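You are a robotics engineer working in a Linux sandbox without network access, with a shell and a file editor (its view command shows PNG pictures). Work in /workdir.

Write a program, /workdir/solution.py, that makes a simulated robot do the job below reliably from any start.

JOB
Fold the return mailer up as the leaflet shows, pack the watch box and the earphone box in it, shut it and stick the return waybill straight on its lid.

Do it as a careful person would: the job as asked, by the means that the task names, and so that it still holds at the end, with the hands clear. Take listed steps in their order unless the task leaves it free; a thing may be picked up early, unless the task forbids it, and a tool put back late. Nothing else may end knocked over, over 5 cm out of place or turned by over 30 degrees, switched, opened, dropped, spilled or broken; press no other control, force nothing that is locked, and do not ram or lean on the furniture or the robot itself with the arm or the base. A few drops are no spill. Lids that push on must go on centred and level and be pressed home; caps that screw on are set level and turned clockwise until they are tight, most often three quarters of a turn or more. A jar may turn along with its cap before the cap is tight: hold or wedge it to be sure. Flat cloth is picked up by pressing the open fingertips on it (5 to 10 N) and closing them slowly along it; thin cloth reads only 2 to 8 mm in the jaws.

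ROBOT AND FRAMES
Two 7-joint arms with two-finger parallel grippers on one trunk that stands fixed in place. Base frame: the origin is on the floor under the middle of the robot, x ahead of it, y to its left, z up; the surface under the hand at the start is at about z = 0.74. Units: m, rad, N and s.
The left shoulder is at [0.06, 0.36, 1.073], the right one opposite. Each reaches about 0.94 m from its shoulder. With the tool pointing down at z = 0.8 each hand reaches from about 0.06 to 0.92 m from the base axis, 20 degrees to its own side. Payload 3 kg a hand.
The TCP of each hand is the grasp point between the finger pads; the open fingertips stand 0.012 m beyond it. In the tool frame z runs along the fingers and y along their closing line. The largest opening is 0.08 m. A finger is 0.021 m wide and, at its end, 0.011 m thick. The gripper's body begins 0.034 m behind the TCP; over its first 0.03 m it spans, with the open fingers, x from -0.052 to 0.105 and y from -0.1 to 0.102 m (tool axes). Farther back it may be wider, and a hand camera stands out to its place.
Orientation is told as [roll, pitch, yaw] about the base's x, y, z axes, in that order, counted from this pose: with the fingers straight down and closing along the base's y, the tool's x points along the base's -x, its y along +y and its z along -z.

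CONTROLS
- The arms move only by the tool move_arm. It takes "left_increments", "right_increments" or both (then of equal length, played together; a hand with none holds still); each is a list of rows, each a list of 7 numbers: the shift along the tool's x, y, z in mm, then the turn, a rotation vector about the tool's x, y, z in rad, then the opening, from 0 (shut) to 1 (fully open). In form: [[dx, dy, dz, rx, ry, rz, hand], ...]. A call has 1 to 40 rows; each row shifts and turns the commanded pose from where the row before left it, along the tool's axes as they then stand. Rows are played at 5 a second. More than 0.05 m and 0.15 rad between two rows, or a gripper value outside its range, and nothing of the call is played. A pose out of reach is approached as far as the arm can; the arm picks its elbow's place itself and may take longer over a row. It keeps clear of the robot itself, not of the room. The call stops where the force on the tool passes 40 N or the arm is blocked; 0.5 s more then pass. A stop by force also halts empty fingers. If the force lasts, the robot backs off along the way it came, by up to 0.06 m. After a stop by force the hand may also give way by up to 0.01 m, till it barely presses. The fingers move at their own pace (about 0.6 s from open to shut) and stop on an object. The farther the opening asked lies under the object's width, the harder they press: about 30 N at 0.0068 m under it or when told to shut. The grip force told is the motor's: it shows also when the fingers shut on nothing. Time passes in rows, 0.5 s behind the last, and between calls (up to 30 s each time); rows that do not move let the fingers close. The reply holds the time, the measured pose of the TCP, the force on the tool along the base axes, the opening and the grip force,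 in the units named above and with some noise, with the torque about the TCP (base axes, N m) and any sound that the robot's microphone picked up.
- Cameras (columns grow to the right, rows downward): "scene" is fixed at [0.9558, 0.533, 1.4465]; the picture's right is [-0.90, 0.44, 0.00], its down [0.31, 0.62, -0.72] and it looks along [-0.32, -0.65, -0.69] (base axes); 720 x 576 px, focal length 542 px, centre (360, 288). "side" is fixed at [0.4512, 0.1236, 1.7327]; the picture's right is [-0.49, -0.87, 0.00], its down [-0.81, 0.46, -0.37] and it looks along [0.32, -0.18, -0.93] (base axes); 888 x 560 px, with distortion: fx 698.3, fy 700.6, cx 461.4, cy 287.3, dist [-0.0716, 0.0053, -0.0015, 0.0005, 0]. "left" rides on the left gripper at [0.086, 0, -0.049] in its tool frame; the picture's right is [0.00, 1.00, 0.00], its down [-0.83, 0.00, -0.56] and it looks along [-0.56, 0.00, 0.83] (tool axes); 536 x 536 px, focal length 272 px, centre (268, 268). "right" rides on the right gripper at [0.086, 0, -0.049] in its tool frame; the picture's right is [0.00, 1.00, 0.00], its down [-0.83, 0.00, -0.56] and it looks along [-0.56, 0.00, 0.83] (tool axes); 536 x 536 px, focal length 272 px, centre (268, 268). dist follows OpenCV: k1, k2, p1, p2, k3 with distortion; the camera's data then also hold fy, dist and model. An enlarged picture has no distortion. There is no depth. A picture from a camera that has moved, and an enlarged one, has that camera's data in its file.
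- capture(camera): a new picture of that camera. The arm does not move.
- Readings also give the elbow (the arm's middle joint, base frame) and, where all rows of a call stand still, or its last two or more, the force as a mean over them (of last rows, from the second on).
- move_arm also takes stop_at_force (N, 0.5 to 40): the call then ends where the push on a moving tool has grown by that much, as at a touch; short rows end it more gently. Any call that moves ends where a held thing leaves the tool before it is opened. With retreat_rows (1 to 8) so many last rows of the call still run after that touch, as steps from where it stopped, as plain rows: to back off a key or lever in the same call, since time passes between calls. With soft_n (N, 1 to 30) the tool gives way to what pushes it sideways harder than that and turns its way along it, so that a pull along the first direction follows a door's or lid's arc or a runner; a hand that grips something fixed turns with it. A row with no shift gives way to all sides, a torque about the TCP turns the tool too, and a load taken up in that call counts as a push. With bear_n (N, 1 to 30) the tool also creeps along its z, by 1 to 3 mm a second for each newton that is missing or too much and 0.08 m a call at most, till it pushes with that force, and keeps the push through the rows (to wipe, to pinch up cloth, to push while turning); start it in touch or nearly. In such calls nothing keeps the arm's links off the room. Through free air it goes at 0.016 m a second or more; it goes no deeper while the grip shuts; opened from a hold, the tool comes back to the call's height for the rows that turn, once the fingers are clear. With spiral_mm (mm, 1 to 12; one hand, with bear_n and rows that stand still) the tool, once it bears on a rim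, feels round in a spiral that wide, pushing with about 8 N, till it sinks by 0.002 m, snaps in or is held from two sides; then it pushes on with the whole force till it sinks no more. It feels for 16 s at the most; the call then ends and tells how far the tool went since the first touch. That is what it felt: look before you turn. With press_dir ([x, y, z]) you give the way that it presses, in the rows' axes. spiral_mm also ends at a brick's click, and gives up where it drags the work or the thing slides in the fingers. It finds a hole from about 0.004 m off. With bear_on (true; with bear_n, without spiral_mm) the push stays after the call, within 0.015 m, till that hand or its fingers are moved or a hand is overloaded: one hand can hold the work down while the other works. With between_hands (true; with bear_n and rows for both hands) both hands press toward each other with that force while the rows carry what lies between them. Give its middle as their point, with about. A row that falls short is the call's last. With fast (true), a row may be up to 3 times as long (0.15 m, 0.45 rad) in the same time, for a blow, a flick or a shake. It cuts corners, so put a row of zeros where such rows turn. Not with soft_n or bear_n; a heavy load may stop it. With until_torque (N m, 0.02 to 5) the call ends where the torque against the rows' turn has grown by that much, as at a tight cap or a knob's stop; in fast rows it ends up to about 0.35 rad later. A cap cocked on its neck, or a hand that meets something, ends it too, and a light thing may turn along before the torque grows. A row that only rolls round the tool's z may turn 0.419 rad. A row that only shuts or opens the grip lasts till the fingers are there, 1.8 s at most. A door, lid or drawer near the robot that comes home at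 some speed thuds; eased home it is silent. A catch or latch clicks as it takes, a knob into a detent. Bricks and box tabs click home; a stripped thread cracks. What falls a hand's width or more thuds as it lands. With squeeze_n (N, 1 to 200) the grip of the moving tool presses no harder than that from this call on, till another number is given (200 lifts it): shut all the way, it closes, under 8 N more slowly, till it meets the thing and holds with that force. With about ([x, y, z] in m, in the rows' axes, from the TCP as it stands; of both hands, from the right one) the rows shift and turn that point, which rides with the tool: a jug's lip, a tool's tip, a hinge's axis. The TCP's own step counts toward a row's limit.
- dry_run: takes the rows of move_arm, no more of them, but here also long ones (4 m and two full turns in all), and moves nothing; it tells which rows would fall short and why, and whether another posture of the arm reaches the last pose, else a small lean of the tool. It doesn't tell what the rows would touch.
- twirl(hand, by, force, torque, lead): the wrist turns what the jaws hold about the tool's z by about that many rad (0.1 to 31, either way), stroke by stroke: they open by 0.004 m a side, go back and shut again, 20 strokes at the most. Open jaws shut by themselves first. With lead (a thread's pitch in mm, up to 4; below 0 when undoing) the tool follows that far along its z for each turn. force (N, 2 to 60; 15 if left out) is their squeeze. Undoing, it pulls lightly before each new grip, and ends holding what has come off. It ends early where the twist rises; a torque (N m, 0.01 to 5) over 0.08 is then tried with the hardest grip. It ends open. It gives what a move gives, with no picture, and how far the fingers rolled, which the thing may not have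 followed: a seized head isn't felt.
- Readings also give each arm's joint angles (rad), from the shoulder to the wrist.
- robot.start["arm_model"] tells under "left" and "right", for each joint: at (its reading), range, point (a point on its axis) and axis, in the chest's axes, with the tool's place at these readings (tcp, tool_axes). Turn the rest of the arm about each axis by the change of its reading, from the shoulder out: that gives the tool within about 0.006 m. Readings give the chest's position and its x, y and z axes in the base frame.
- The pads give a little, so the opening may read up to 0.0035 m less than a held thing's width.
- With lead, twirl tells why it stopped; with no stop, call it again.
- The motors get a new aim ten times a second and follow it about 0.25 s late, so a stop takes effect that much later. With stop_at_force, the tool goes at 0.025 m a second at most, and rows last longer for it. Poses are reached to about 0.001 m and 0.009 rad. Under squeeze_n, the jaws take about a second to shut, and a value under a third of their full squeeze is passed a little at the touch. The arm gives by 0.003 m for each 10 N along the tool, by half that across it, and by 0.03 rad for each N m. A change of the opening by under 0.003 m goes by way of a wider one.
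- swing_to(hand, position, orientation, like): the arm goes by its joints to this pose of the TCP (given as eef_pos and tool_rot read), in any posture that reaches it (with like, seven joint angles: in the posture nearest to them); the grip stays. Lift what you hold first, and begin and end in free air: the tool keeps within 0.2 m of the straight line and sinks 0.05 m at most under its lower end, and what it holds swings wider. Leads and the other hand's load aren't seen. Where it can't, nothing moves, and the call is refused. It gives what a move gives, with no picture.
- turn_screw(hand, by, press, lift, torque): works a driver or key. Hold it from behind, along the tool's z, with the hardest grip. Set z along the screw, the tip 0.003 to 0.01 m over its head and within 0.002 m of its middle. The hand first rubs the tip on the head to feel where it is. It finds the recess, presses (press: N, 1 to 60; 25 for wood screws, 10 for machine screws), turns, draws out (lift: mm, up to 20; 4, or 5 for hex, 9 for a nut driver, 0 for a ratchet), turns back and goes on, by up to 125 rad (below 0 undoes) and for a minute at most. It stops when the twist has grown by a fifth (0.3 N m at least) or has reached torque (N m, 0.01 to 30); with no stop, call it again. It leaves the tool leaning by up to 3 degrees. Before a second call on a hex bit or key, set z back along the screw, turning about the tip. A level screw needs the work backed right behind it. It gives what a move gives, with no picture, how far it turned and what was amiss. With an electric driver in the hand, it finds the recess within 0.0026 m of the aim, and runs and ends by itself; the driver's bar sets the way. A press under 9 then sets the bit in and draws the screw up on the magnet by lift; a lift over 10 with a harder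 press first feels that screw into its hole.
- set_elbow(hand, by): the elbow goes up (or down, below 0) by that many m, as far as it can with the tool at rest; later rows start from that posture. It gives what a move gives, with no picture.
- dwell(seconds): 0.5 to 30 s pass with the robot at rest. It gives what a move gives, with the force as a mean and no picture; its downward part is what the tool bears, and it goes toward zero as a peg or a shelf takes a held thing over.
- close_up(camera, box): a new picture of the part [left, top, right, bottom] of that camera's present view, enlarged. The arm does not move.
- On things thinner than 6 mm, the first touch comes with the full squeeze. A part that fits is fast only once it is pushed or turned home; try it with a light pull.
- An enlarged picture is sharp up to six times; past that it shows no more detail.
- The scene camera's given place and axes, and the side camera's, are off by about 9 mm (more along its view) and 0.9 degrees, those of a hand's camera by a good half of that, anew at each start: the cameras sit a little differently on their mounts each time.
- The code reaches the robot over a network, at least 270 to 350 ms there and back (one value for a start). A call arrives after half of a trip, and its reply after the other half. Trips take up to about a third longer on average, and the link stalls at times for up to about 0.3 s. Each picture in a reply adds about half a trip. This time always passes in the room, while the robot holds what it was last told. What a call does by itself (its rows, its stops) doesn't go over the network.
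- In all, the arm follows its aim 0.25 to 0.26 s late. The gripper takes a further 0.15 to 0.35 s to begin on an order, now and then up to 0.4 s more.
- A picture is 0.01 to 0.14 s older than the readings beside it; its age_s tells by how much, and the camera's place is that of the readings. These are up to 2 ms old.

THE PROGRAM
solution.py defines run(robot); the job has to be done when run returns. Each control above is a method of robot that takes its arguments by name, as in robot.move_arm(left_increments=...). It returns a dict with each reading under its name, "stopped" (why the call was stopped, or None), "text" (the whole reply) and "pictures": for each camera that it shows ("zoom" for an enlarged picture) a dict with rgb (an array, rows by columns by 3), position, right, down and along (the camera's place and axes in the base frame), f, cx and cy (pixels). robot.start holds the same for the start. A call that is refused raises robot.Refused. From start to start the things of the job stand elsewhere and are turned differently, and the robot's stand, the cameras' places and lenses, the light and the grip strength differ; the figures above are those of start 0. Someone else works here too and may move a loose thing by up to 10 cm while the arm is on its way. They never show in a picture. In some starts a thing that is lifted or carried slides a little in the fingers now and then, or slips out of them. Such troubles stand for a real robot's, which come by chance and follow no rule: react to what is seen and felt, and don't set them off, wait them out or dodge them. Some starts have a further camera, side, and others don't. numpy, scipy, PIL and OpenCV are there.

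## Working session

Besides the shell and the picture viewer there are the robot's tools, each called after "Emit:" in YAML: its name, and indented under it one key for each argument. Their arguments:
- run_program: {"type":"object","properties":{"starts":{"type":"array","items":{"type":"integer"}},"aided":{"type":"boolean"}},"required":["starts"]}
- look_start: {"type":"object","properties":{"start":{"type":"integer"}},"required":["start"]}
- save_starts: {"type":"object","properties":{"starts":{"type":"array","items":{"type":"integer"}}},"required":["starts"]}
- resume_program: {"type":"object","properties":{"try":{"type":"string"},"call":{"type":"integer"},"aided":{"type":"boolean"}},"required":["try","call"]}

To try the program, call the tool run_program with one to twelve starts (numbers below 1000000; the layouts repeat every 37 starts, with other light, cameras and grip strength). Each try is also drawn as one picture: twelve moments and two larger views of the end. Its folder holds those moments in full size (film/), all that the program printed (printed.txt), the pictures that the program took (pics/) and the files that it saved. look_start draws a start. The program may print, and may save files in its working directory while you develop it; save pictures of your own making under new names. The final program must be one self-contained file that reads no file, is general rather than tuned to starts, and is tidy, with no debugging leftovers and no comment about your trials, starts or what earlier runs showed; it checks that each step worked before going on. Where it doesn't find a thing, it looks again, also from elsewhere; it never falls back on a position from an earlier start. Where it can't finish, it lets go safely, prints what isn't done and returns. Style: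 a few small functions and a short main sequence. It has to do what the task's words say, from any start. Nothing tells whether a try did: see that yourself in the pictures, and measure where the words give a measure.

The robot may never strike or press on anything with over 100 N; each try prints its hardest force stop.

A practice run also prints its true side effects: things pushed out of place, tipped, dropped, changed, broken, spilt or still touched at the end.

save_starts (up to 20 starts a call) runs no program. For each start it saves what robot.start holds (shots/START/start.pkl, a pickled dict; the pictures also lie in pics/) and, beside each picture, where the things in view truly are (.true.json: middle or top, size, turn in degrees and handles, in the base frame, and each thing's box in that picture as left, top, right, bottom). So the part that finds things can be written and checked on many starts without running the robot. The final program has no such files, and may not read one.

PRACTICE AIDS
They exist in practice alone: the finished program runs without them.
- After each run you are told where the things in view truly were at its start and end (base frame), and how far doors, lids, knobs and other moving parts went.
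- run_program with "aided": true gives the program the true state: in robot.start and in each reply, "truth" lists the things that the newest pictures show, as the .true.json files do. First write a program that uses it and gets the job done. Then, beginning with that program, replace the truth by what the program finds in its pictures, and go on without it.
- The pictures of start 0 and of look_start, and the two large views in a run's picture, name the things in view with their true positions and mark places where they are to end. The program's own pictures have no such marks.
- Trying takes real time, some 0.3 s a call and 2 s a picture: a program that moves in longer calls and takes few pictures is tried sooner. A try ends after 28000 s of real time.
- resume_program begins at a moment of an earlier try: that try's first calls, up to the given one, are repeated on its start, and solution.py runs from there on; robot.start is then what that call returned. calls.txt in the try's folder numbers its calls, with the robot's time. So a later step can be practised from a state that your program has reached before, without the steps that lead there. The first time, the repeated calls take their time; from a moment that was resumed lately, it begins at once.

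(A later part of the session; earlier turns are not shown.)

```bash
cd /workdir && cat src/e_fold.py
```

```text
def press_down(frame, x, y, axes, gap=80):
    """Waypoints from over the card till the fingertips press on it."""
    spot = (-10 * np.sign(axes[2, 0]), 0, 12)
    return [frame.pose((x, y, z), axes, gap, spot, rows) for z, rows in ((40, None), (10, 3), (-4, 10))] + [stay(2)]


def slide_blank(job, way):
    """Cage the flat blank between two fingers, in opposite corners of its side flaps, and slide it along a way."""
    middle, twist = len(way) // 2, np.clip(way[-1].yaw - way[0].yaw, -20, 20)

    def finger(side, diagonal, style, place, out, z, rows=None):
        skew, flip, face = style
        x, y = 162.5 + 10.5 * sin(skew) + 5.5 * cos(skew), 62.2 + 10.5 * cos(skew) + 5.5 * sin(skew)
        frame = Frame(place.x, place.y, place.yaw + 180 * (sin(way[middle].yaw) > 0), side)
        axes = hand(skew * side * diagonal - 90 * flip, 0, -5 * flip * face)
        return frame.pose((x + 0.7 * out, -side * diagonal * (y + out), z), axes, 80, (0, -45 * flip * face, 12), rows)

    def cost(side, diagonal, style):
        poses = [finger(side, diagonal, style, place, 5, 0) for place in way]
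        wrung = poses[middle][1][:, 0] @ (cos(30), side * sin(30), 0) > 0.4
        return max(awkwardness(job, side, pose) for pose in poses) + 2000 * wrung + style[0] - 20 * style[2]

    def best(side, diagonal):
        return min((cost(side, diagonal, style), style) for style in product((35, 80), (1, -1), (1, -1)))
    diagonal = min((1, -1), key=lambda diagonal: sum(best(side, diagonal)[0] for side in NAME) - diagonal * twist)
    at = {side: partial(finger, side, diagonal, best(side, diagonal)[1]) for side in NAME}
    DEV_SLIDE(diagonal, [best(side, diagonal) for side in NAME])
    down = {side: [at[side](way[0], *step) for step in ((10, 45), (10, 20), (10, 0.8, 8), (0, 0.8, 3))] for side in NAME}
    along = {side: [at[side](place, 0, 0.8, int(shift(last, place) / 6) + 1) for last, place in zip(way, way[1:])]
             + [at[side](way[-1], 10, z, 3) for z in (2, 100)] for side in NAME}
    approach(job, job.mailer, {side: down[side] + along[side] for side in NAME}, 150)
    job.bot.move(down)
    job.bot.move(along)
    job.mailer.put(way[-1])


def bring_to_edge(job):
    """Slide the blank till it lies square, with its front wall jutting out over the table's edge."""
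    for _ in range(6):
        way = find_way(job, job.edge + 90, (-130, 90), job.mailer.outline()[:, :2] + (0, np.clip(435 - job.edge, 0, 70)))
        frame = way[0]
        if max(job.edge + 65, 368) < frame.x < job.edge + 101 and abs(wrap(frame.yaw + 90)) < 6 and abs(frame.y - way[-1].y) < 25:
            return frame
        slide_blank(job, [place for place in way if abs(place.yaw - frame.yaw) < 52])
    raise Trouble('the blank does not get to the edge')


def raise_front_wall(job):
    """Lift the jutting wall with a finger while the other hand holds the base down."""
    frame = bring_to_edge(job)
    side = -nearer_hand(frame)

    def finger(point, rows=None):
        return frame.on(side).pose(point, hand(90, 30), 0, (10, 0, 12), rows)

    def under(angle, rows=None):
        edge = np.array([60, -61.5 - 63 * cos(angle) - 1.5 * sin(angle), 1.5 + 63 * sin(angle) - 1.5 * cos(angle)])
        slope = max(angle, 60)
        return finger(edge + 18 * np.array([0, cos(slope), -sin(slope)]), rows)
    press = press_down(frame.on(-side), 60, 22, hand(-90, 30))
    reach = [finger((60, -140, 90)), finger((60, -137, 30)), finger((60, -134, 0), 3), under(-6, 5)]
    lift = [under(angle) for angle in range(0, 101, 5)] + [stay(4)] + [under(angle) for angle in range(85, 30, -10)]
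    approach(job, job.mailer, {-side: press, side: reach + lift}, 150)
    job.bot.move({-side: press, side: reach})
    job.bot.move({side: lift + [finger((60, -135, 35)), reach[0]]})
    job.bot.move({-side: [raised(press[0], 60)]})


def raise_back_wall(job):
    """Draw the blank back on the table. One hand pins the back wall while the other swings the base up."""
    bot, way = job.bot, find_way(job, np.clip(525, job.edge + 75, job.edge + 160), (-130, 80))
    pins = {side: press_down(way[-1].on(-side), 90, 104, hand(90, -22, 15), 0) for side in NAME}
    cramped = {side: max(420 - np.linalg.norm(bot.arm[side].outward(hold_front(way[0].on(side), 89)[0])), 0) for side in NAME}
    side = min(NAME, key=lambda side: awkwardness(job, -side, pins[side][-2]) + 5 * cramped[side] - side * way[-1].y / 10)
    place, pin = way[-1].on(side), pins[side]

    def swung(angle):
        position, axes, gap, _ = hold_front(place, 80 + 0.38 * angle, 123 * sin(angle) + 2)
        return position + place.axes @ Y * (123 - 123 * cos(angle)), axes, gap, None
    up, down = [swung(angle) for angle in range(4, 89, 4)] + [stay(3)], [swung(angle) for angle in range(82, 9, -8)]
    bend = [hold_front(place, 82, 12), hold_front(place, 82, 0, 5, 4.5), stay(3, 0)] + [hold_front(place, angle) for angle in range(90, 126, 7)] + [stay(15), hold_front(place, 80)]
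    carry(job, side, way, up + down + bend, 80)
    approach(job, job.mailer, {-side: pin}, 150)
    bot.move({-side: pin})
    NOTE(bot, 'pinned')
    bot.move({side: up + down[:5]})
    bot.move({-side: [raised(pin[0], -20, 3), raised(pin[0], 160)]})
    bot.move({side: down[5:] + bend})


def work_way(job, side):
    """The way to a place where the hands reach, and have room for, one side of the mailer."""
    if side == LEFT:
        x = np.clip(525, job.edge + 75, job.edge + 210)
        return find_way(job, x, (-80 if x > 520 else -50, 80), holder=RIGHT)
    x = np.clip(545, job.edge + 75, job.edge + 240)
    return find_way(job, x, (-100, 90 + 1.5 * (x - 495)), SIDE_ROOM)


def overbend_back_wall(job):
    """Card keeps a good half of a bend that is held, so the back wall is pressed far over to make it stand upright."""
    carry(job, job.held.side if job.held else RIGHT, work_way(job, LEFT))
    let_go(job)
    bot, frame, start = job.bot, find(job, job.mailer, {'front': 68}), job.mailer.state['back']

    def behind(angle, reach=218, off=0, rows=None):
        point = (35, 61.5 + reach * cos(angle) + off * sin(angle), 1.5 + reach * sin(angle) - off * cos(angle))
        lean = np.interp(angle, (40, 110, 132, 150), (-22, 5, 40, 36))
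        return frame.pose(point, hand(-90, lean), 0, (10, 0, 12), rows)
    press = press_down(frame.on(LEFT), 210, 0, hand(0, -12))
    over = [raised(behind(start - 5, 262), 90), behind(start - 5, 262), behind(start - 3, 238), behind(start + 3, 226)]
    over += [behind(angle) for angle in np.linspace(start + 8, 125, 18)]
    flat = [behind(angle, reach, 2, 3) for angle, reach in ((131, 190), (135, 150), (139, 110), (142, 80), (146, 58))]
    away = [behind(146, 58, 2, 2), behind(138, 60, 6), behind(125, 120, 15), behind(110, 200, 15), behind(100, 230, 15), behind(80, 290)]
    approach(job, job.mailer, {LEFT: press, RIGHT: over + flat + away}, 230)
    bot.move({LEFT: press})
    bot.move({RIGHT: over + flat})
    bot.move({RIGHT: [behind(160, 54, 2, 6), stay(3)]})
    NOTE(bot, 'flat')
    bot.wait(10)
    bot.move({RIGHT: away})
    bot.move({LEFT: [raised(press[0], 130)]})


def lifting(frame, side):
    """How the other hand lifts the mailer for work on one side. Till the first side is locked the base sags, so the hand leans back."""
    return [hold_front(frame.on(-side), *step) for step in (((70, 0), (58, 100)) if side == LEFT else ((89, 130),))]


def fold_ears(job, side):
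    """Hook the back ear from under the wing, then push both ears in with the back of a finger."""
    way = work_way(job, side)
    carry(job, -side, way, lifting(way[-1], side))
    hold(job, -side, lifting(job.mailer.frame, side))
    bot, frame = job.bot, find(job, job.mailer).on(side)

    def around(angle, reach, off):
        return np.array([100 + reach * cos(angle) + off * sin(angle), 61.5 - reach * sin(angle) + off * cos(angle), 0])

    def front(angle, out=0):
        return frame.pose(around(angle, 42, 11) * [1, -1, 1] + (out, 0, 38), hand(-90, -10, -10), 80, (0, 45, 12))

    def hook(angle, out=0, back=6):
        azimuth, lean, tilt, gap, reach = (np.interp(angle, (-35, 0, 90), values) for values in (
            (255, 215, 145), (35, 52, 46), (-5, 3, 15), (80, 80, 51), (50, 50, 40)))
        return frame.pose(around(angle, reach, 3) + (out, back, 45), hand(azimuth, lean, tilt), gap, (0, gap / 2, 8))

    def back(angle, out=0):
        sunk, azimuth = (np.interp(angle, (60, 150), values) for values in ((0, 6), (-74, -86)))
        return frame.pose(around(angle, 42, 11) + (out, sunk, 37), hand(azimuth, -28), 80, (0, 45, 12))

    bot.visit(side, [raised(hook(-35, 45, 14), 50), hook(-35, 20, 14), hook(-35, 0, 14)] + [hook(angle) for angle in range(-30, 91, 10)]
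              + [stay(4)] + [hook(angle) for angle in range(75, 20, -15)] + [hook(25, 30), raised(hook(25, 75, -60), 60)], 90)
    NOTE(bot, 'hooked')
    bot.visit(side, [raised(front(-22), 50)] + [front(angle) for angle in range(-22, 159, 10)] + [stay(8)]
              + [front(angle) for angle in range(145, 60, -10)] + [front(60, 45)], 100)
    bot.visit(side, [raised(back(25, 45), 35), back(25, 30)] + [back(angle) for angle in range(25, 156, 10)] + [stay(25)]
              + [back(angle) for angle in range(145, 80, -10)] + [back(85, 45), raised(back(75, 110), 55)], 60)


def raise_side_wall(job, side):
    """The other hand lifts the mailer by its front wall so that a finger gets under the side flap."""
    hold(job, -side, lifting(job.mailer.frame, side))
    bot, frame = job.bot, find(job, job.mailer).on(side)

    def under(angle, out=0, up=0, rows=None):
        slope = max(angle, 42)
        edge = np.array([103.3 + 130 * cos(angle) + 1.5 * sin(angle), -5, 1.5 + 130 * sin(angle) - 1.5 * cos(angle)])
        axes = hand(180 - 25 * max(angle - 30, 0) / 60, 48)
        return frame.pose(edge - 20 * np.array([cos(slope), 0, sin(slope)]) + (out, 0, up), axes, 0, (10, 0, 12), rows)
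    if side == LEFT:
        reach = [under(28, 60), under(28, 15, rows=5)]
        lower = [(66, 50, under(28, rows=4)), (74, 0, under(28, rows=8)), (89, 0, under(32, rows=4))]
    else:
        reach = [under(0, 50, 110), under(0, 0, 112, 5)]
        lower = [(89, 120 * (1 - angle / 48), under(angle, 0, 120 * (1 - angle / 48), 3)) for angle in range(0, 49, 12)]
    fold = [under(angle) for angle in range(36 if side == LEFT else 52, 95, 4)] + [stay(4)]
    fold += [under(angle) for angle in range(85, 35, -9)] + [under(40, 35, 20)]
    bot.go({side: reach + fold}, 100)
    bot.move({-side: lifting(job.held, side) + [stay(2)]}, step=14)
    bot.move({side: reach})
    bot.move({-side: [hold_front(job.held, angle, up, pose[3]) for angle, up, pose in lower], side: [pose for *_, pose in lower]})
    NOTE(bot, 'on finger')
    bot.move({side: fold})
    bot.clicks = 0


def nudge_back_wall(job, frame, angle=89):
    """Jolts let the back wall sink open: set it upright again."""
    def behind(angle, reach=222, rows=None):
        point = (62, 63 + reach * cos(angle), 1.5 + reach * sin(angle))
        return frame.pose(point, hand(-90, -15 * (reach > 250), -15), 0, (10, 0, 12), rows)
    job.bot.visit(frame.side, [behind(58, 300), behind(58), behind(72, rows=4), behind(angle, rows=12), stay(3),
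                               behind(angle - 8, rows=6), behind(angle - 10, 290)], 285)
    NOTE(job.bot, 'nudged')


def roll_side_wall(job, side):
    """One finger wraps the flap over and down, the other backs the outer wall."""
    if job.bot.clicks:
        return
    hold(job, -side)
    bot, frame, state = job.bot, find(job, job.mailer).on(side), job.mailer.state
    if side == LEFT:
        nudge_back_wall(job, frame)

    def finger(x, z, gap, tilt, rows=None):
        return frame.pose((x, -4, z), hand(-90, -6, tilt), gap, (0, gap / 2, 12), rows)
    upright = [finger(x, z, 10, -22) for x, z in ((250, 100), (246, 74), (226, 58))]
    upright += [finger(116 + 108 * cos(angle), 1.5 + 108 * sin(angle), np.interp(angle, (48, 72), (10, 45)), -20) for angle in range(30, 91, 6)]
    over = [finger(x, z, 45, tilt, 2) for x, z, tilt in ((104, 108, -17), (92, 104, -20), (80, 98, -23), (72, 88, -25), (67, 76, -25))]
    curled = [finger(*step, 4) for step in ((150, 120, 80, -42), (112, 92, 80, -42), (92, 97, 72, -42), (76, 92, 60, -38), (67, 76, 45, -25))]
    down = [finger(x, z, gap, tilt, 3) for x, z, gap, tilt in (
        (66, 64, 45, -22), (67, 52, 42, -16), (73, 40, 35, -10), (82, 32, 26, -6), (89, 30, 18, -3))]
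    bot.visit(side, (curled if state.get(('inner', side), 0) > 35 else upright + over) + [stay(2)] + down + [stay(2), astride(frame, 30, 4, 18)], 110)
    state.update({('outer', side): 50, ('top', side): 46, ('inner', side): 60})
    NOTE(bot, 'down')
    seat_tabs(bot, frame)


def astride(frame, z, rows, gap=0, x=0, y=0):
    return frame.pose((100 + x, y - 4, z), hand(-90), gap, rows=rows)


def seat_tabs(bot, frame):
    """Squeeze the double wall flat. Then, with the fingers light on it, rub the palm on it till its tabs click into the base."""
    at, side = partial(astride, frame), frame.side
    for z in (10, 10, 8, 8, 7):
        with suppress(Trouble):
            if not bot.clicks:
                bot.move({side: [at(30, 4), stay(9)]})
                NOTE(bot, f'pressed 0 {frame.local(bot.pose(frame.side)[0])[2] - 12:.1f} grip {bot.read(frame.side, "gripper_force")}')
                gap = bot.width(side) - 0.6
                bot.move({side: [stay(4, gap + 4.5), stay(6, gap), at(z + 2, 8, gap), stay(4)]})
                NOTE(bot, f'pressed {z} {frame.local(bot.pose(frame.side)[0])[2] - 12:.1f} grip {bot.read(frame.side, "gripper_force")}')
            if not bot.clicks:
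                bot.move({side: [at(z, 3, gap, *shift) for shift in ((1.5, 0), (-1.5, 0), (0, 3), (0, -3), (0, 0))] + [stay(4)]})
                NOTE(bot, f'pressed {z} {frame.local(bot.pose(frame.side)[0])[2] - 12:.1f} grip {bot.read(frame.side, "gripper_force")}')
    bot.move({side: [at(24, 3, 12), stay(4, 30), at(30, 3, 30), at(80, None, 30), at(125, None, 30, 80), stay(5)]})


def locked(job, side):
    if job.bot.clicks:
        folds = {'outer': 90, 'top': 79, 'inner': 101, 'front ear': 90, 'back ear': 90}
        job.mailer.state.update({(fold, side): angle for fold, angle in folds.items()}, back=84)
        job.mailer.rigid |= {(fold, side) for fold in folds}
    return job.bot.clicks > 0
```

```bash
cd /workdir && cat src/f_shut.py src/m.py src/z_dev.py
```

```text
def make_room(job, box):
    """Take the tray to where the hands can get at its lid, and where the left arm passes that on its way to a box."""
    x, shoulder = np.clip(505, job.edge + 55, job.edge + 185), job.bot.arm[LEFT].points[1]
    lane = np.interp(x + 95, (shoulder[0], box.frame.x), (shoulder[1], box.frame.y))
    carry(job, LEFT, find_way(job, x, (-150, np.clip(lane - 270, -135, 40 - 4.5 * (x - 505))), rim(oblong(380, 300))))
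    let_go(job)


def drop_path(frame, layer):
    """The first box goes on the base and the second across it, with the hand tilted clear of the lid."""
    point, azimuth, tilt = (((0, 5, 31), -90, 0), ((0, -7, 69), 180, -25))[layer]
    *onward, drop = [frame.pose(at, hand(azimuth, 0, tilt * part), 0, (0, 0, 9))
                     for at, part in (((-280, -5, 65), 0), ((-190, -35, 110), 0.6), ((0, -22, 110), 1), (point, 1))]
    return onward + [raised(drop, 15, 5), raised(drop, 0, 4), stay(2)]


def fetch_path(job, box):
    """Down on a box with the left hand, up and out beside the tray; the hand faces the way that suits it better."""
    def path(azimuth):
        around = place.pose((0, 0, 7), hand(azimuth), 80, rows=6)
        x, y, _ = job.mailer.frame.local(around[0])
        lifted = [(position, around[1], 0, 6) for position in (around[0] + 50 * Z, job.mailer.frame.point((min(x, -280), y, 70)))]
        return [raised(around, 70), around, stay(4, 0)] + lifted + drop_path(job.mailer.frame, job.boxes.index(box))
    place = find(job, box)
    return min(map(path, (0, 180)), key=lambda path: awkwardness(job, LEFT, path[1]) / 100 - job.bot.best_posture(LEFT, path)[0])


def draw_nearer(job, box, waypoint):
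    """Draw a box toward the shoulder under the fingertips if it lies too far out for a grip; tells whether it did."""
    position, axes, _, _ = waypoint
    out = job.bot.arm[LEFT].outward(position)
    excess = max(np.linalg.norm(out) - 760, beyond_back(job, position + HAND_OUTLINE @ axes.T) - 5)
    if excess > 0:
        path = press_down(Frame(*position[:2], 0, z=TABLE + box.size[2]), 0, 0, hand(np.degrees(np.arctan2(out[1], out[0])), 35), 20)
        near = path[-2][0] - out / out[0] * (excess + 15)
        path += [(near, None, None, 15), (near + 80 * Z, None, None, 6)]
        approach(job, box, {LEFT: path}, 270)
        job.bot.move({LEFT: path})
    return excess > 0


def pack(job, box):
    """Fetch a box with the left hand and set it in the tray."""
    if packed(job, box):
        return
    make_room(job, box)
    bot, path = job.bot, fetch_path(job, box)
    if draw_nearer(job, box, path[1]):
        path = fetch_path(job, box)
    approach(job, box, {LEFT: path}, 270)
    bot.move({LEFT: path[:3]})
    if abs(bot.width(LEFT) - box.size[1]) > 6:
        raise Trouble(f'the {box.name} is not in the jaws')
    job.load[LEFT] = [path[3], (path[1][0] + 2 * Z, None, 0, 6), stay(4, 80)]
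    bot.move({LEFT: path[3:5]})
    path = bring(job, LEFT, partial(drop_path, layer=job.boxes.index(box)), 70)
    bot.move({LEFT: path}, step=30)
    NOTE(bot, 'lowered')
    job.load.clear()
    bot.move({LEFT: [stay(4, box.size[1] + 8), (path[2][0], None, None, 6), (job.mailer.frame.point((-60, -90, 200)), None, None, None)]})


def seen_at(job, thing, frame, turns):
    """A copy of a thing where the hands' cameras show it against the card near a frame, or None."""
    copy = Thing(thing.name, (thing.colour[0], 'card', 'table'), thing.size, z=frame.origin[2] - TABLE)
    copy.put(frame)
    match = Match(job.eyes.near(), copy)
    match.settle((60, 60), turns, 6)
    DEV_PACKED(job, copy)
    return copy if match.agreement() > 0.3 else None


def packed(job, box):
    frame = find(job, job.mailer)
    inside = seen_at(job, box, frame.moved((0, 0, 3 + 18 * job.boxes.index(box))), range(-90, 90, 15))
    if inside and (abs(frame.local(inside.solids()[0])[:, :2]) < (105, 70)).all():
        box.state = inside.state
    return 'z' in box.state


def lid_frame(frame, pitch=-4):
    """Origin on the lid's crease, z up the lid, which is pitched from upright toward the front."""
    return frame.moved((0, 66, 64.3), pitch)


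def fold_tuck(job):
    """Pinch the tuck flap from above and turn it down toward the front."""
    hold(job, LEFT)
    frame = find(job, job.mailer)

    def pinch(angle, gap=0, out=0, rows=None):
        return lid_frame(frame).moved((0, 0, 120), angle).pose((55, 0, 36 + out), hand(180, 50), gap, rows=rows)
    turning = [pinch(angle) for angle in range(8, 97, 8)] + [stay(8)] + [pinch(angle) for angle in range(88, 47, -8)]
    job.bot.visit(RIGHT, [pinch(0, 60, 50), pinch(0, 60, 0, 4), stay(4, 0)] + turning + [stay(3, 40), pinch(48, 40, 50)], 285)


def fold_wing(job, side):
    """One finger wraps the wing over, the other backs the lid; a squeeze makes the fold stay."""
    hold(job, -side, inset=60 * (side == LEFT))
    frame = find(job, job.mailer).on(side)

    def finger(x, y, gap, tilt, rows=None):
        return lid_frame(frame).pose((92 + x, y, 68), hand(180, 72, tilt), gap, (0, -gap / 2, 12), rows)
    wrap = [finger(*step, 2) for step in ((44, 14, 45, 17), (43, 0, 45, 17), (40, -11, 45, 20), (33, -23, 45, 23), (24, -31, 48, 25),
                                          (12, -36, 48, 25), (0, -37, 47, 22), (-12, -35, 42, 16), (-24, -28, 33, 10), (-30, -18, 22, 5))]
    flat = [finger(-31, -4.5, 6, 0, 4), stay(20, 0)]
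    job.bot.visit(side, [finger(95, 28, 45, 17), finger(44, 28, 45, 17, 4)] + wrap + flat, 250)
    job.bot.move({side: [finger(-31, -10, 17, 0, 3)] + wrap[:4:-1] + [finger(60, -40, 60, 20, 6)]})


def shut_lid(job):
    """With a finger on the lid and one on the tuck flap, bend the flap in and lead it down behind the front wall."""
    let_go(job)
    bot, side = job.bot, nearer_hand(find(job, job.mailer))
    frame = job.mailer.frame.on(side)

    def tips(pitch, bend, back, front):
        lid = lid_frame(frame.moved((0, -min(pitch / 3, 5), 0)), pitch)
        return frame.local(lid.point((0, 1.5, 120 - back))), frame.local(lid.moved((0, 0, 120), bend).point((0, 1.5, front)))

    def astride(pitch, bend, back, rows):
        behind, ahead = tips(pitch, bend, back, 32)
        _, y, z = behind - ahead
        return frame.pose((behind + ahead) / 2, hand(0, 0, np.degrees(np.arctan2(z, y))), np.hypot(y, z), rows=rows)

    def push(pitch, rows):
        return frame.pose(tips(pitch, 90, 42, 0)[0], hand(0), 80, (0, -40, 12), rows)
    catch = astride(6, 50, 13, 10)
    catch = [(catch[0] - 55 * catch[1][:, 2], *catch[1:]), catch, stay(2)]
    bend = [astride(*step, 4) for step in ((7, 66, 20), (8, 85, 30), (9, 102, 38), (10, 114, 42))] + [stay(2)]
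    lead = [astride(pitch, 114, 42, 2) for pitch in range(14, 70, 5)] + [stay(2)]
    home = [push(70, 8), push(80, 5), push(90, 8), push(94, 4), stay(4)]
    approach(job, job.mailer, {side: catch + bend + lead + home}, 245)
    bot.move({side: catch + bend})
    NOTE(bot, 'bent')
    bot.move({side: lead})
    NOTE(bot, 'entered')
    bot.move({side: home})
    bot.move({side: [raised(home[2], 15, 5), raised(home[2], 100)]})


def scoop(place, azimuth, angle, gap, rows=None, out=0, slope=SLOPE):
    """The pose whose lower finger bears the waybill's end, turned up by an angle about its first bend."""
    axes = hand(azimuth, 0, (90 - slope) * cos(azimuth)) @ turn(Y, 50)
    return place.pose((0, -20 - 31 * cos(angle) - out, 31 * sin(angle)), axes, gap, (0, -np.sign(axes[2, 1]) * gap / 2, -2), rows)


def peel_path(label, azimuth):
    label = label.moved((0, 0, FEEDER))
    reach = [raised(scoop(label, azimuth, 0, 44, out=25), 30), scoop(label, azimuth, -10, 44, 3, 25), scoop(label, azimuth, -10, 44, 4)]
    lift = [scoop(label, azimuth, angle, 42 - 0.44 * angle, 2) for angle in np.linspace(0, SLOPE, 5)]
    peel = [scoop(label.moved(shift), azimuth, SLOPE, 0, rows) for shift, rows in (((0, -25, 50), 10), ((0, -25, 170), 6))]
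    return reach + lift + [scoop(label, azimuth, SLOPE, 0, 6), stay(4)] + peel


def lay_path(frame, azimuth, amend=(np.zeros(3), np.eye(3))):
    """The amendment is a shift and a turn of the tool that make up for how the waybill sits in the jaws."""
    def held(angle, up, gap=0, rows=2, out=0):
        shift = (0, 77.5 - 4 * (1 - angle / (SLOPE + 6)) - 71 * cos(angle), 66 + 71 * sin(angle) + up)
        position, axes, _, _ = scoop(frame.moved(shift), azimuth, SLOPE, gap, out=out, slope=min(45 + angle / 2, SLOPE))
        return position + axes @ amend[0], axes @ amend[1], gap, rows
    down = [held(SLOPE + 6, 45), held(SLOPE + 6, 0, rows=6)] + [held(angle, 1) for angle in np.linspace(SLOPE, 0, 8)]
    return down + [stay(3), held(0, 1, 14, 4), held(0, 4, 14, 3, 8), held(0, 5, 14, 10, 45), held(0, 80, 24, 5, 70)]


def pin_path(frame, azimuth):
    """The left hand's way to press on the waybill's far end, leaning clear of the right hand."""
    gap = 80 * (azimuth == 0)
    return [frame.pose(point, hand(125, -50), gap, (10, -0.56 * gap, 12), 8) for point in ((-190, 95, 130), (-18, 38, 76), (-18, 38, 61))] + [stay(3)]


def inspect_waybill(job):
    """Show the held waybill to the other hand's camera; gives the amendment for its lay path."""
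    bot, axes = job.bot, turn(X, 30) @ hand(180)
    x, y, z = bot.aim[LEFT][0] - (35, 220, 70)
    bot.go({RIGHT: [(np.array([x, y, z]), axes, 0, None)]}, 200)
    label = Pinched(job.waybill, Frame(x, y, 0, z=z, pitch=-60), x=51 * sin(50), y=51 * cos(50) - 2, yaw=-50)
    meant, match = label.frame, Match([view for view in job.eyes.look() if view.camera == NAME[LEFT]], label)
    match.fit(POSE, (4, 2.5, 1.5, 1))
    DEV_HELD(job, label, match)
    if match.agreement() < 0.5:
        if Match(job.eyes.views, job.waybill).agreement() > 0.6:
            job.load.clear()
            raise Trouble('the waybill has stayed on the feeder')
        label.put(meant)
    bot.move({RIGHT: [(np.array([x + 30, y - 110, z]), None, None, None)]})
    tool, back = label.jaws.axes.T @ axes, meant.axes @ label.frame.axes.T
    return (meant.origin - back @ label.frame.origin) @ tool, tool.T @ back @ tool


def stick_waybill(job):
    """Pinch the waybill's jutting end, peel it off and lay it on the lid, far end first. The other hand pins it while the glued finger slides out."""
    if job.waybill.state['z'] != FEEDER:
        return
    bot, frame, label = job.bot, find(job, job.mailer), find(job, job.waybill)
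    azimuth = max((0, 180), key=lambda way: min(bot.best_posture(RIGHT, path)[0] for path in (peel_path(label, way), lay_path(frame, way))))
    peel = peel_path(label, azimuth)
    approach(job, job.waybill, {RIGHT: peel}, 150)
    bot.move({RIGHT: peel[:-2]})
    NOTE(bot, 'pinched'); LAB(job, label)
    job.load[RIGHT] = peel[:-3:-1] + [peel[-4]] + peel[-5::-1]
    bot.move({RIGHT: peel[-2:]})
    lay = bring(job, RIGHT, partial(lay_path, azimuth=azimuth, amend=inspect_waybill(job)), 190)
    LAB(job, job.mailer.frame)
    bot.move({RIGHT: lay[:-4]})
    job.load.clear()
    job.waybill.state['z'] = 66
    with suppress(Trouble):
        bot.visit(LEFT, pin_path(job.mailer.frame, azimuth), 150)
    NOTE(bot, 'pinned'); LAB(job, job.mailer.frame)
    bot.escape(RIGHT, lay[-4:])
    bot.escape(LEFT, [(bot.aim[LEFT][0] + up * Z + left * Y, None, None, 4) for up, left in ((20, 0), (100, 100))])
    NOTE(bot, 'laid'); LAB(job, job.mailer.frame)


def stuck(job):
    """Whether the waybill lies straight on the lid."""
    lid = find(job, job.mailer).moved((0, 0, 66))
    label = seen_at(job, job.waybill, lid, range(-30, 31, 10))
    return bool(label) and abs(wrap(label.frame.yaw - lid.yaw)) < 8 and (abs(lid.local(label.solids()[0])[:, :2]) < (95, 68)).all()


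def press_waybill(job):
    """Dab along the waybill with the fingertips."""
    lid = find(job, job.mailer).moved((0, 1.5, 66))
    dabs = [lid.pose((0, y, z), hand(0), 0, rows=rows) for y in (20, 40, 0, -20, -40)
            for z, rows in ((14 + 16 * (y == -40), 2), (-4.5, 4), (-4.5, 2), (14, 2))]
    path = [raised(dabs[0], 40)] + dabs + [raised(dabs[-1], 80)]
    approach(job, job.mailer, {RIGHT: path}, 150)
    job.bot.move({RIGHT: path})
    NOTE(job.bot, 'stuck'); LAB(job, lid)


def folded(folds, share=0.75):
    """A check that the pictures show some folds near the angles at which they should rest."""
    def check(job):
        find(job, job.mailer, folds)
        return all(job.mailer.state[fold] > share * angle for fold, angle in folds.items() if angle)
    return check


def steps(job):
    """Each step of the job as its name, its action and the check that it has worked."""
    yield 'finding the things', survey, None
    yield 'raising the front wall', raise_front_wall, folded({'front': 46})
    yield 'creasing the back wall', raise_back_wall, folded({'back': 32})
    yield 'raising the back wall', overbend_back_wall, folded({'back': 80, 'lid': 0})
    for side, name in NAME.items():
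        yield f'folding the {name} ears', partial(fold_ears, side=side), folded({('front ear', side): 80, ('back ear', side): 80})
        yield f'raising the {name} wall', partial(raise_side_wall, side=side), folded({('outer', side): 42}, 0.6)
        yield f'locking the {name} wall', partial(roll_side_wall, side=side), partial(locked, side=side)
    for box in job.boxes:
        yield f'packing the {box.name}', partial(pack, box=box), partial(packed, box=box)
    yield 'folding the tuck flap', fold_tuck, folded({'tuck': 47})
    for side in (RIGHT, LEFT):
        yield f'folding the {NAME[side]} wing', partial(fold_wing, side=side), folded({('wing', side): 100})
    yield 'shutting the lid', shut_lid, folded({'lid': 90, 'tuck': 88}, 0.9)
    yield 'laying the waybill on the lid', stick_waybill, None
    yield 'pressing the waybill on', press_waybill, stuck


def attempt(job, action, check):
    for _ in range(4):
        try:
            action(job)
            if not check or check(job):
                return True
        except Trouble as trouble:
            REPORT(job, trouble)
            back_off(job)
    return False


def run(robot):
    job = Job(robot)
    todo = DEV_START(job, list(steps(job)))
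    while todo and DEV_STEP(job, todo[0][0]) and attempt(job, *todo[0][1:]):
        todo.pop(0)
    back_off(job)
    with suppress(Trouble):
        park(job)
    if todo:
        print('Not done:', ', '.join(name for name, _, _ in todo))
    DEV_END(job)
import pickle, base64, traceback, builtins, time as _time
_OUT = []
def print(*a):
    line = ' '.join(map(str, a)); _OUT.append(line)
    if line.startswith(('TROUBLE', 'Not done', 'FAILED', 'stopped', 'SUM')): builtins.print(line[:150])
np.set_printoptions(precision=1, suppress=True, linewidth=220)
TRUTH, SEEN, TRACKS, STATES, LOG, DEV = {}, {}, [], {}, [], {'n': 0, 't': 0, 'quiet': False}
KEY = {'front wall': 'front', 'back wall': 'back', 'lid': 'lid', 'tuck flap': 'tuck'}
KEY.update({f'{n} {a}': (b, s) for s, n in NAME.items() for a, b in (('front ear', 'front ear'), ('back ear', 'back ear'), ('lid wing', 'wing'), ('outer wall', 'outer'), ('wall top', 'top'), ('inner wall', 'inner'))})
def short(k): return k if isinstance(k, str) else 'LR'[k[1] > 0] + k[0].replace('ront ', '').replace('ack ', '')
class Spy:
    def __init__(s, robot): s.robot, s.start, s.Refused = robot, robot.start, robot.Refused; s.note(robot.start)
    def note(s, r):
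        DEV['t'] = r.get('time') or DEV['t']
        for t in r.get('truth') or []:
            n = t['name'].replace('return mailer ', ''); t['t'] = DEV['t']; TRUTH[n] = t
            if n in ('label feeder', 'watch box', 'earphone box'):
                p = np.r_[np.array(t['centre']) * 1000, t['yaw']]; old = SEEN.setdefault(n, p)
                if (np.linalg.norm(p[:3] - old[:3]) > 8 or abs((p[3] - old[3] + 90) % 180 - 90) > 8) and p[2] < 780 and t['tilt'] < 100:
                    print(f"   ~ {DEV['t']:.0f}s {n} moved", old, '->', p); SEEN[n] = p
    def __getattr__(s, name):
        def call(**k):
            DEV['n'] += 1; r = getattr(s.robot, name)(**k); s.note(r)
            if r.get('stopped') and name != 'capture': print(f"   ! {DEV['t']:.0f}s #{DEV['n']}", r['stopped'][:200])
            if name == 'capture' and re.search('click|thud', r['text']): print(f"   > {DEV['t']:.0f}s #{DEV['n']} capture", re.search('.*(click|thud).*', r['text'])[0])
            if name != 'capture':
                extra = [l for l in r['text'].split('\n') if l.strip() and not re.match(r'(time|left_|right_|chest|stopped|truth)', l)]
                LOG.append((DEV['n'], DEV['t'], {**{a: b for a, b in r.items() if a not in ('pictures', 'text')}, 'call': name, 'args': k, 'extra': extra}))
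                for l in extra:
                    if re.search('short|click|thud|crack', l) and not r.get('stopped'): print(f"   > {DEV['t']:.0f}s #{DEV['n']}", l[:260])
            return r
        return call
def angles(now=True):
    return {KEY[n]: t['now'] for n, t in TRUTH.items() if n in KEY and (not now or DEV['t'] - t['t'] < 0.01 + now)}
def NOTE(bot, tag=''):
    if 'return mailer' not in TRUTH: return
    t = TRUTH['return mailer']
    print(f"  {DEV['t']:.0f}s {tag} |", ' '.join(f'{short(k)}={v:.0f}' for k, v in angles(1e-3).items() if abs(v) > 4), '| M', np.array(t['centre']) * 1000 - [0, 0, 741], t['yaw'], t['tilt'],
          '| F', *(np.linalg.norm(bot.force(s)).round() for s in NAME), f'w {bot.width(LEFT):.1f} {bot.width(RIGHT):.1f}')
def LAB(job, F):
    job.eyes.look()
    if 'return waybill' not in TRUTH: return
    t = TRUTH['return waybill']; print('   label', F.local(np.array(t['centre']) * 1000), t['yaw'] - F.yaw, t['tilt'], f"age {DEV['t'] - t['t']:.0f}")
    record(job.eyes, job.waybill, dict(job.waybill.state), (), 'lab', tcp=job.bot.pose(RIGHT))
def record(eyes, thing, before, folds, kind, **k):
    TRACKS.append(dict(n=DEV['n'], t=DEV['t'], views=[(v.camera, v.call, v.balls) for v in eyes.views], mounts={c: m.copy() for c, m in eyes.mounts.items()}, tables=eyes.tables, name=thing.name, colour=thing.colour, size=thing.size,
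                       before=before, folds=folds, after=dict(thing.state), truth=dict(TRUTH), kind=kind, **k))
def miss(thing):
    t = TRUTH.get({'mailer': 'return mailer', 'waybill': 'return waybill'}.get(thing.name, thing.name))
    if not t: return None
    per = 360 if thing.name == 'mailer' else 180
    return np.array([thing.state['x'] - t['centre'][0] * 1000, thing.state['y'] - t['centre'][1] * 1000, (thing.state['yaw'] - t['yaw'] + per / 2) % per - per / 2])
_track, _moved, _view = Eyes.track, Eyes.moved, Eyes.view
def dev_view(eyes, camera, picture):
    v = _view(eyes, camera, picture); DEV[camera] = v.call = DEV.get(camera, -1) + 1; v.balls = np.vstack([eyes.bot.follow(side, None)[2][0] for side in NAME]); return v
def dev_track(eyes, thing, folds=()):
    before, t0 = dict(thing.state), _time.process_time(); ok = _track(eyes, thing, folds); record(eyes, thing, before, folds, 'track', ok=ok); e = miss(thing)
    if e is None:
        if folds or not ok: print(f"  {DEV['t']:.0f}s see {thing.name}", ok, np.array([thing.state[k] for k in POSE]), ' '.join(f'{short(k)}={v:.0f}' for k, v in thing.state.items() if k in Mailer.PANELS))
        return ok
    A = angles(8) if thing.name == 'mailer' else {}
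    bad = ' '.join(f'{short(k)}={thing.state.get(k, 0):.0f}/{v:.0f}' for k, v in A.items() if abs(thing.state.get(k, 0) - v) > 9 or k in folds)
    if folds or not ok or abs(e).max() > 2.5: print(f"  {DEV['t']:.0f}s see {thing.name}", '' if ok else 'NOT FOUND', 'err', e, bad, f'cpu {_time.process_time() - t0:.1f}')
    if CHEAT and (abs(e).max() > 5 or not ok) and not thing.state.get('z', 0) % 75:
        print('   CHEAT pose'); ok = True
        for k, d in zip(POSE, e): thing.state[k] -= d
    for k, v in A.items():
        if CHEAT and abs(thing.state.get(k, 0) - v) > 18: print('   CHEAT', short(k), round(thing.state.get(k, 0)), v); thing.state[k] = v
    return ok
def dev_moved(eyes, thing):
    before = dict(thing.state); m = _moved(eyes, thing); record(eyes, thing, before, (), 'moved', ok=m); e = miss(thing)
    if e is not None:
        true = np.hypot(*e[:2]) + 2 * abs(e[2])
        if m or true > 9: print(f"  {DEV['t']:.0f}s moved? {thing.name}", m, 'true', e)
        if CHEAT and (m and true < 8 or not m and true > 16): print('   CHEAT moved'); return not m
    return m
Eyes.view, Eyes.track, Eyes.moved = dev_view, dev_track, dev_moved
def REPORT(job, trouble):
    print(f"TROUBLE {DEV['t']:.0f}s #{DEV['n']}", trouble, [f'{f.name}:{f.lineno}' for f in traceback.extract_tb(trouble.__traceback__)][1:]); NOTE(job.bot, 'at trouble')
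    DEV['troubles'] = DEV.get('troubles', 0) + 1
    if DEV['troubles'] > MAX_TROUBLES: raise Stop()
def DEV_PACKED(job, inside): print('   packed?', inside.name, job.mailer.frame.local(inside.frame.origin), round(inside.frame.yaw - job.mailer.frame.yaw), round(Match(job.eyes.near(), inside).agreement(), 2), 'err', miss(inside))
def DEV_HELD(job, label, match):
    t = TRUTH.get('return waybill'); record(job.eyes, label, dict(label.state), (), 'held', tcp=job.bot.pose(RIGHT))
    print('   held', np.array([label.state[k] for k in POSE]) - (39.1, 30.8, -50), round(match.agreement(), 2), *(['true', label.jaws.local(np.array(t['centre']) * 1000) - (39.1, 30.8, 0), t['yaw'], t['tilt']] if t else []))
def DEV_SLIDE(diagonal, faces): print('   slide', diagonal, [(round(c), f) for c, f in faces])
class Stop(Exception): pass
def DEV_START(job, todo):
    if RESUME:
        for t, s in zip([job.mailer, job.waybill] + job.boxes, RESUME['things']): t.state = s
        job.left_edge, job.mailer.rigid = RESUME.get('left_edge', 435), RESUME.get('rigid', set()); job.edge, job.held = RESUME['edge'], RESUME['held'] and Frame(*RESUME['held']); job.bot.aim, job.bot.gap = RESUME['aim'], RESUME['gap']
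        job.eyes.mounts, job.eyes.tables, job.eyes.moment = RESUME['mounts'], RESUME['tables'], None
        todo = todo[[n for n, _, _ in todo].index(RESUME['step']):]
    return todo
def DEV_STEP(job, name):
    print(f"== {DEV['t']:.0f}s #{DEV['n']} {name}", *([np.array([job.mailer.state[k] for k in POSE]), job.edge, job.left_edge] if job.edge else []))
    h = job.held
    STATES[DEV['n']] = dict(step=name, things=[dict(t.state) for t in [job.mailer, job.waybill] + job.boxes], edge=job.edge, left_edge=job.left_edge, rigid=set(job.mailer.rigid), held=h and (h.x, h.y, h.yaw, h.side), aim=dict(job.bot.aim), gap=dict(job.bot.gap),
                            mounts={c: m.copy() for c, m in job.eyes.mounts.items()}, tables=job.eyes.tables, model=job.bot.robot.start['arm_model'])
    if name == STOP_AT: raise Stop()
    return True
def DEV_END(job): NOTE(job.bot, 'end')
def dev_run(robot):
    if RESUME: robot.start.setdefault('arm_model', RESUME['model']); robot.start['pictures'] = {}; DEV['n'] = RESUME['n']
    try: _run(Spy(robot))
    except Stop: print('stopped')
    finally: pickle.dump(dict(tracks=TRACKS, states=STATES, log=LOG), open('dev.pkl', 'wb')); open('dev.txt', 'w').write('\n'.join(_OUT) + '\n')
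```

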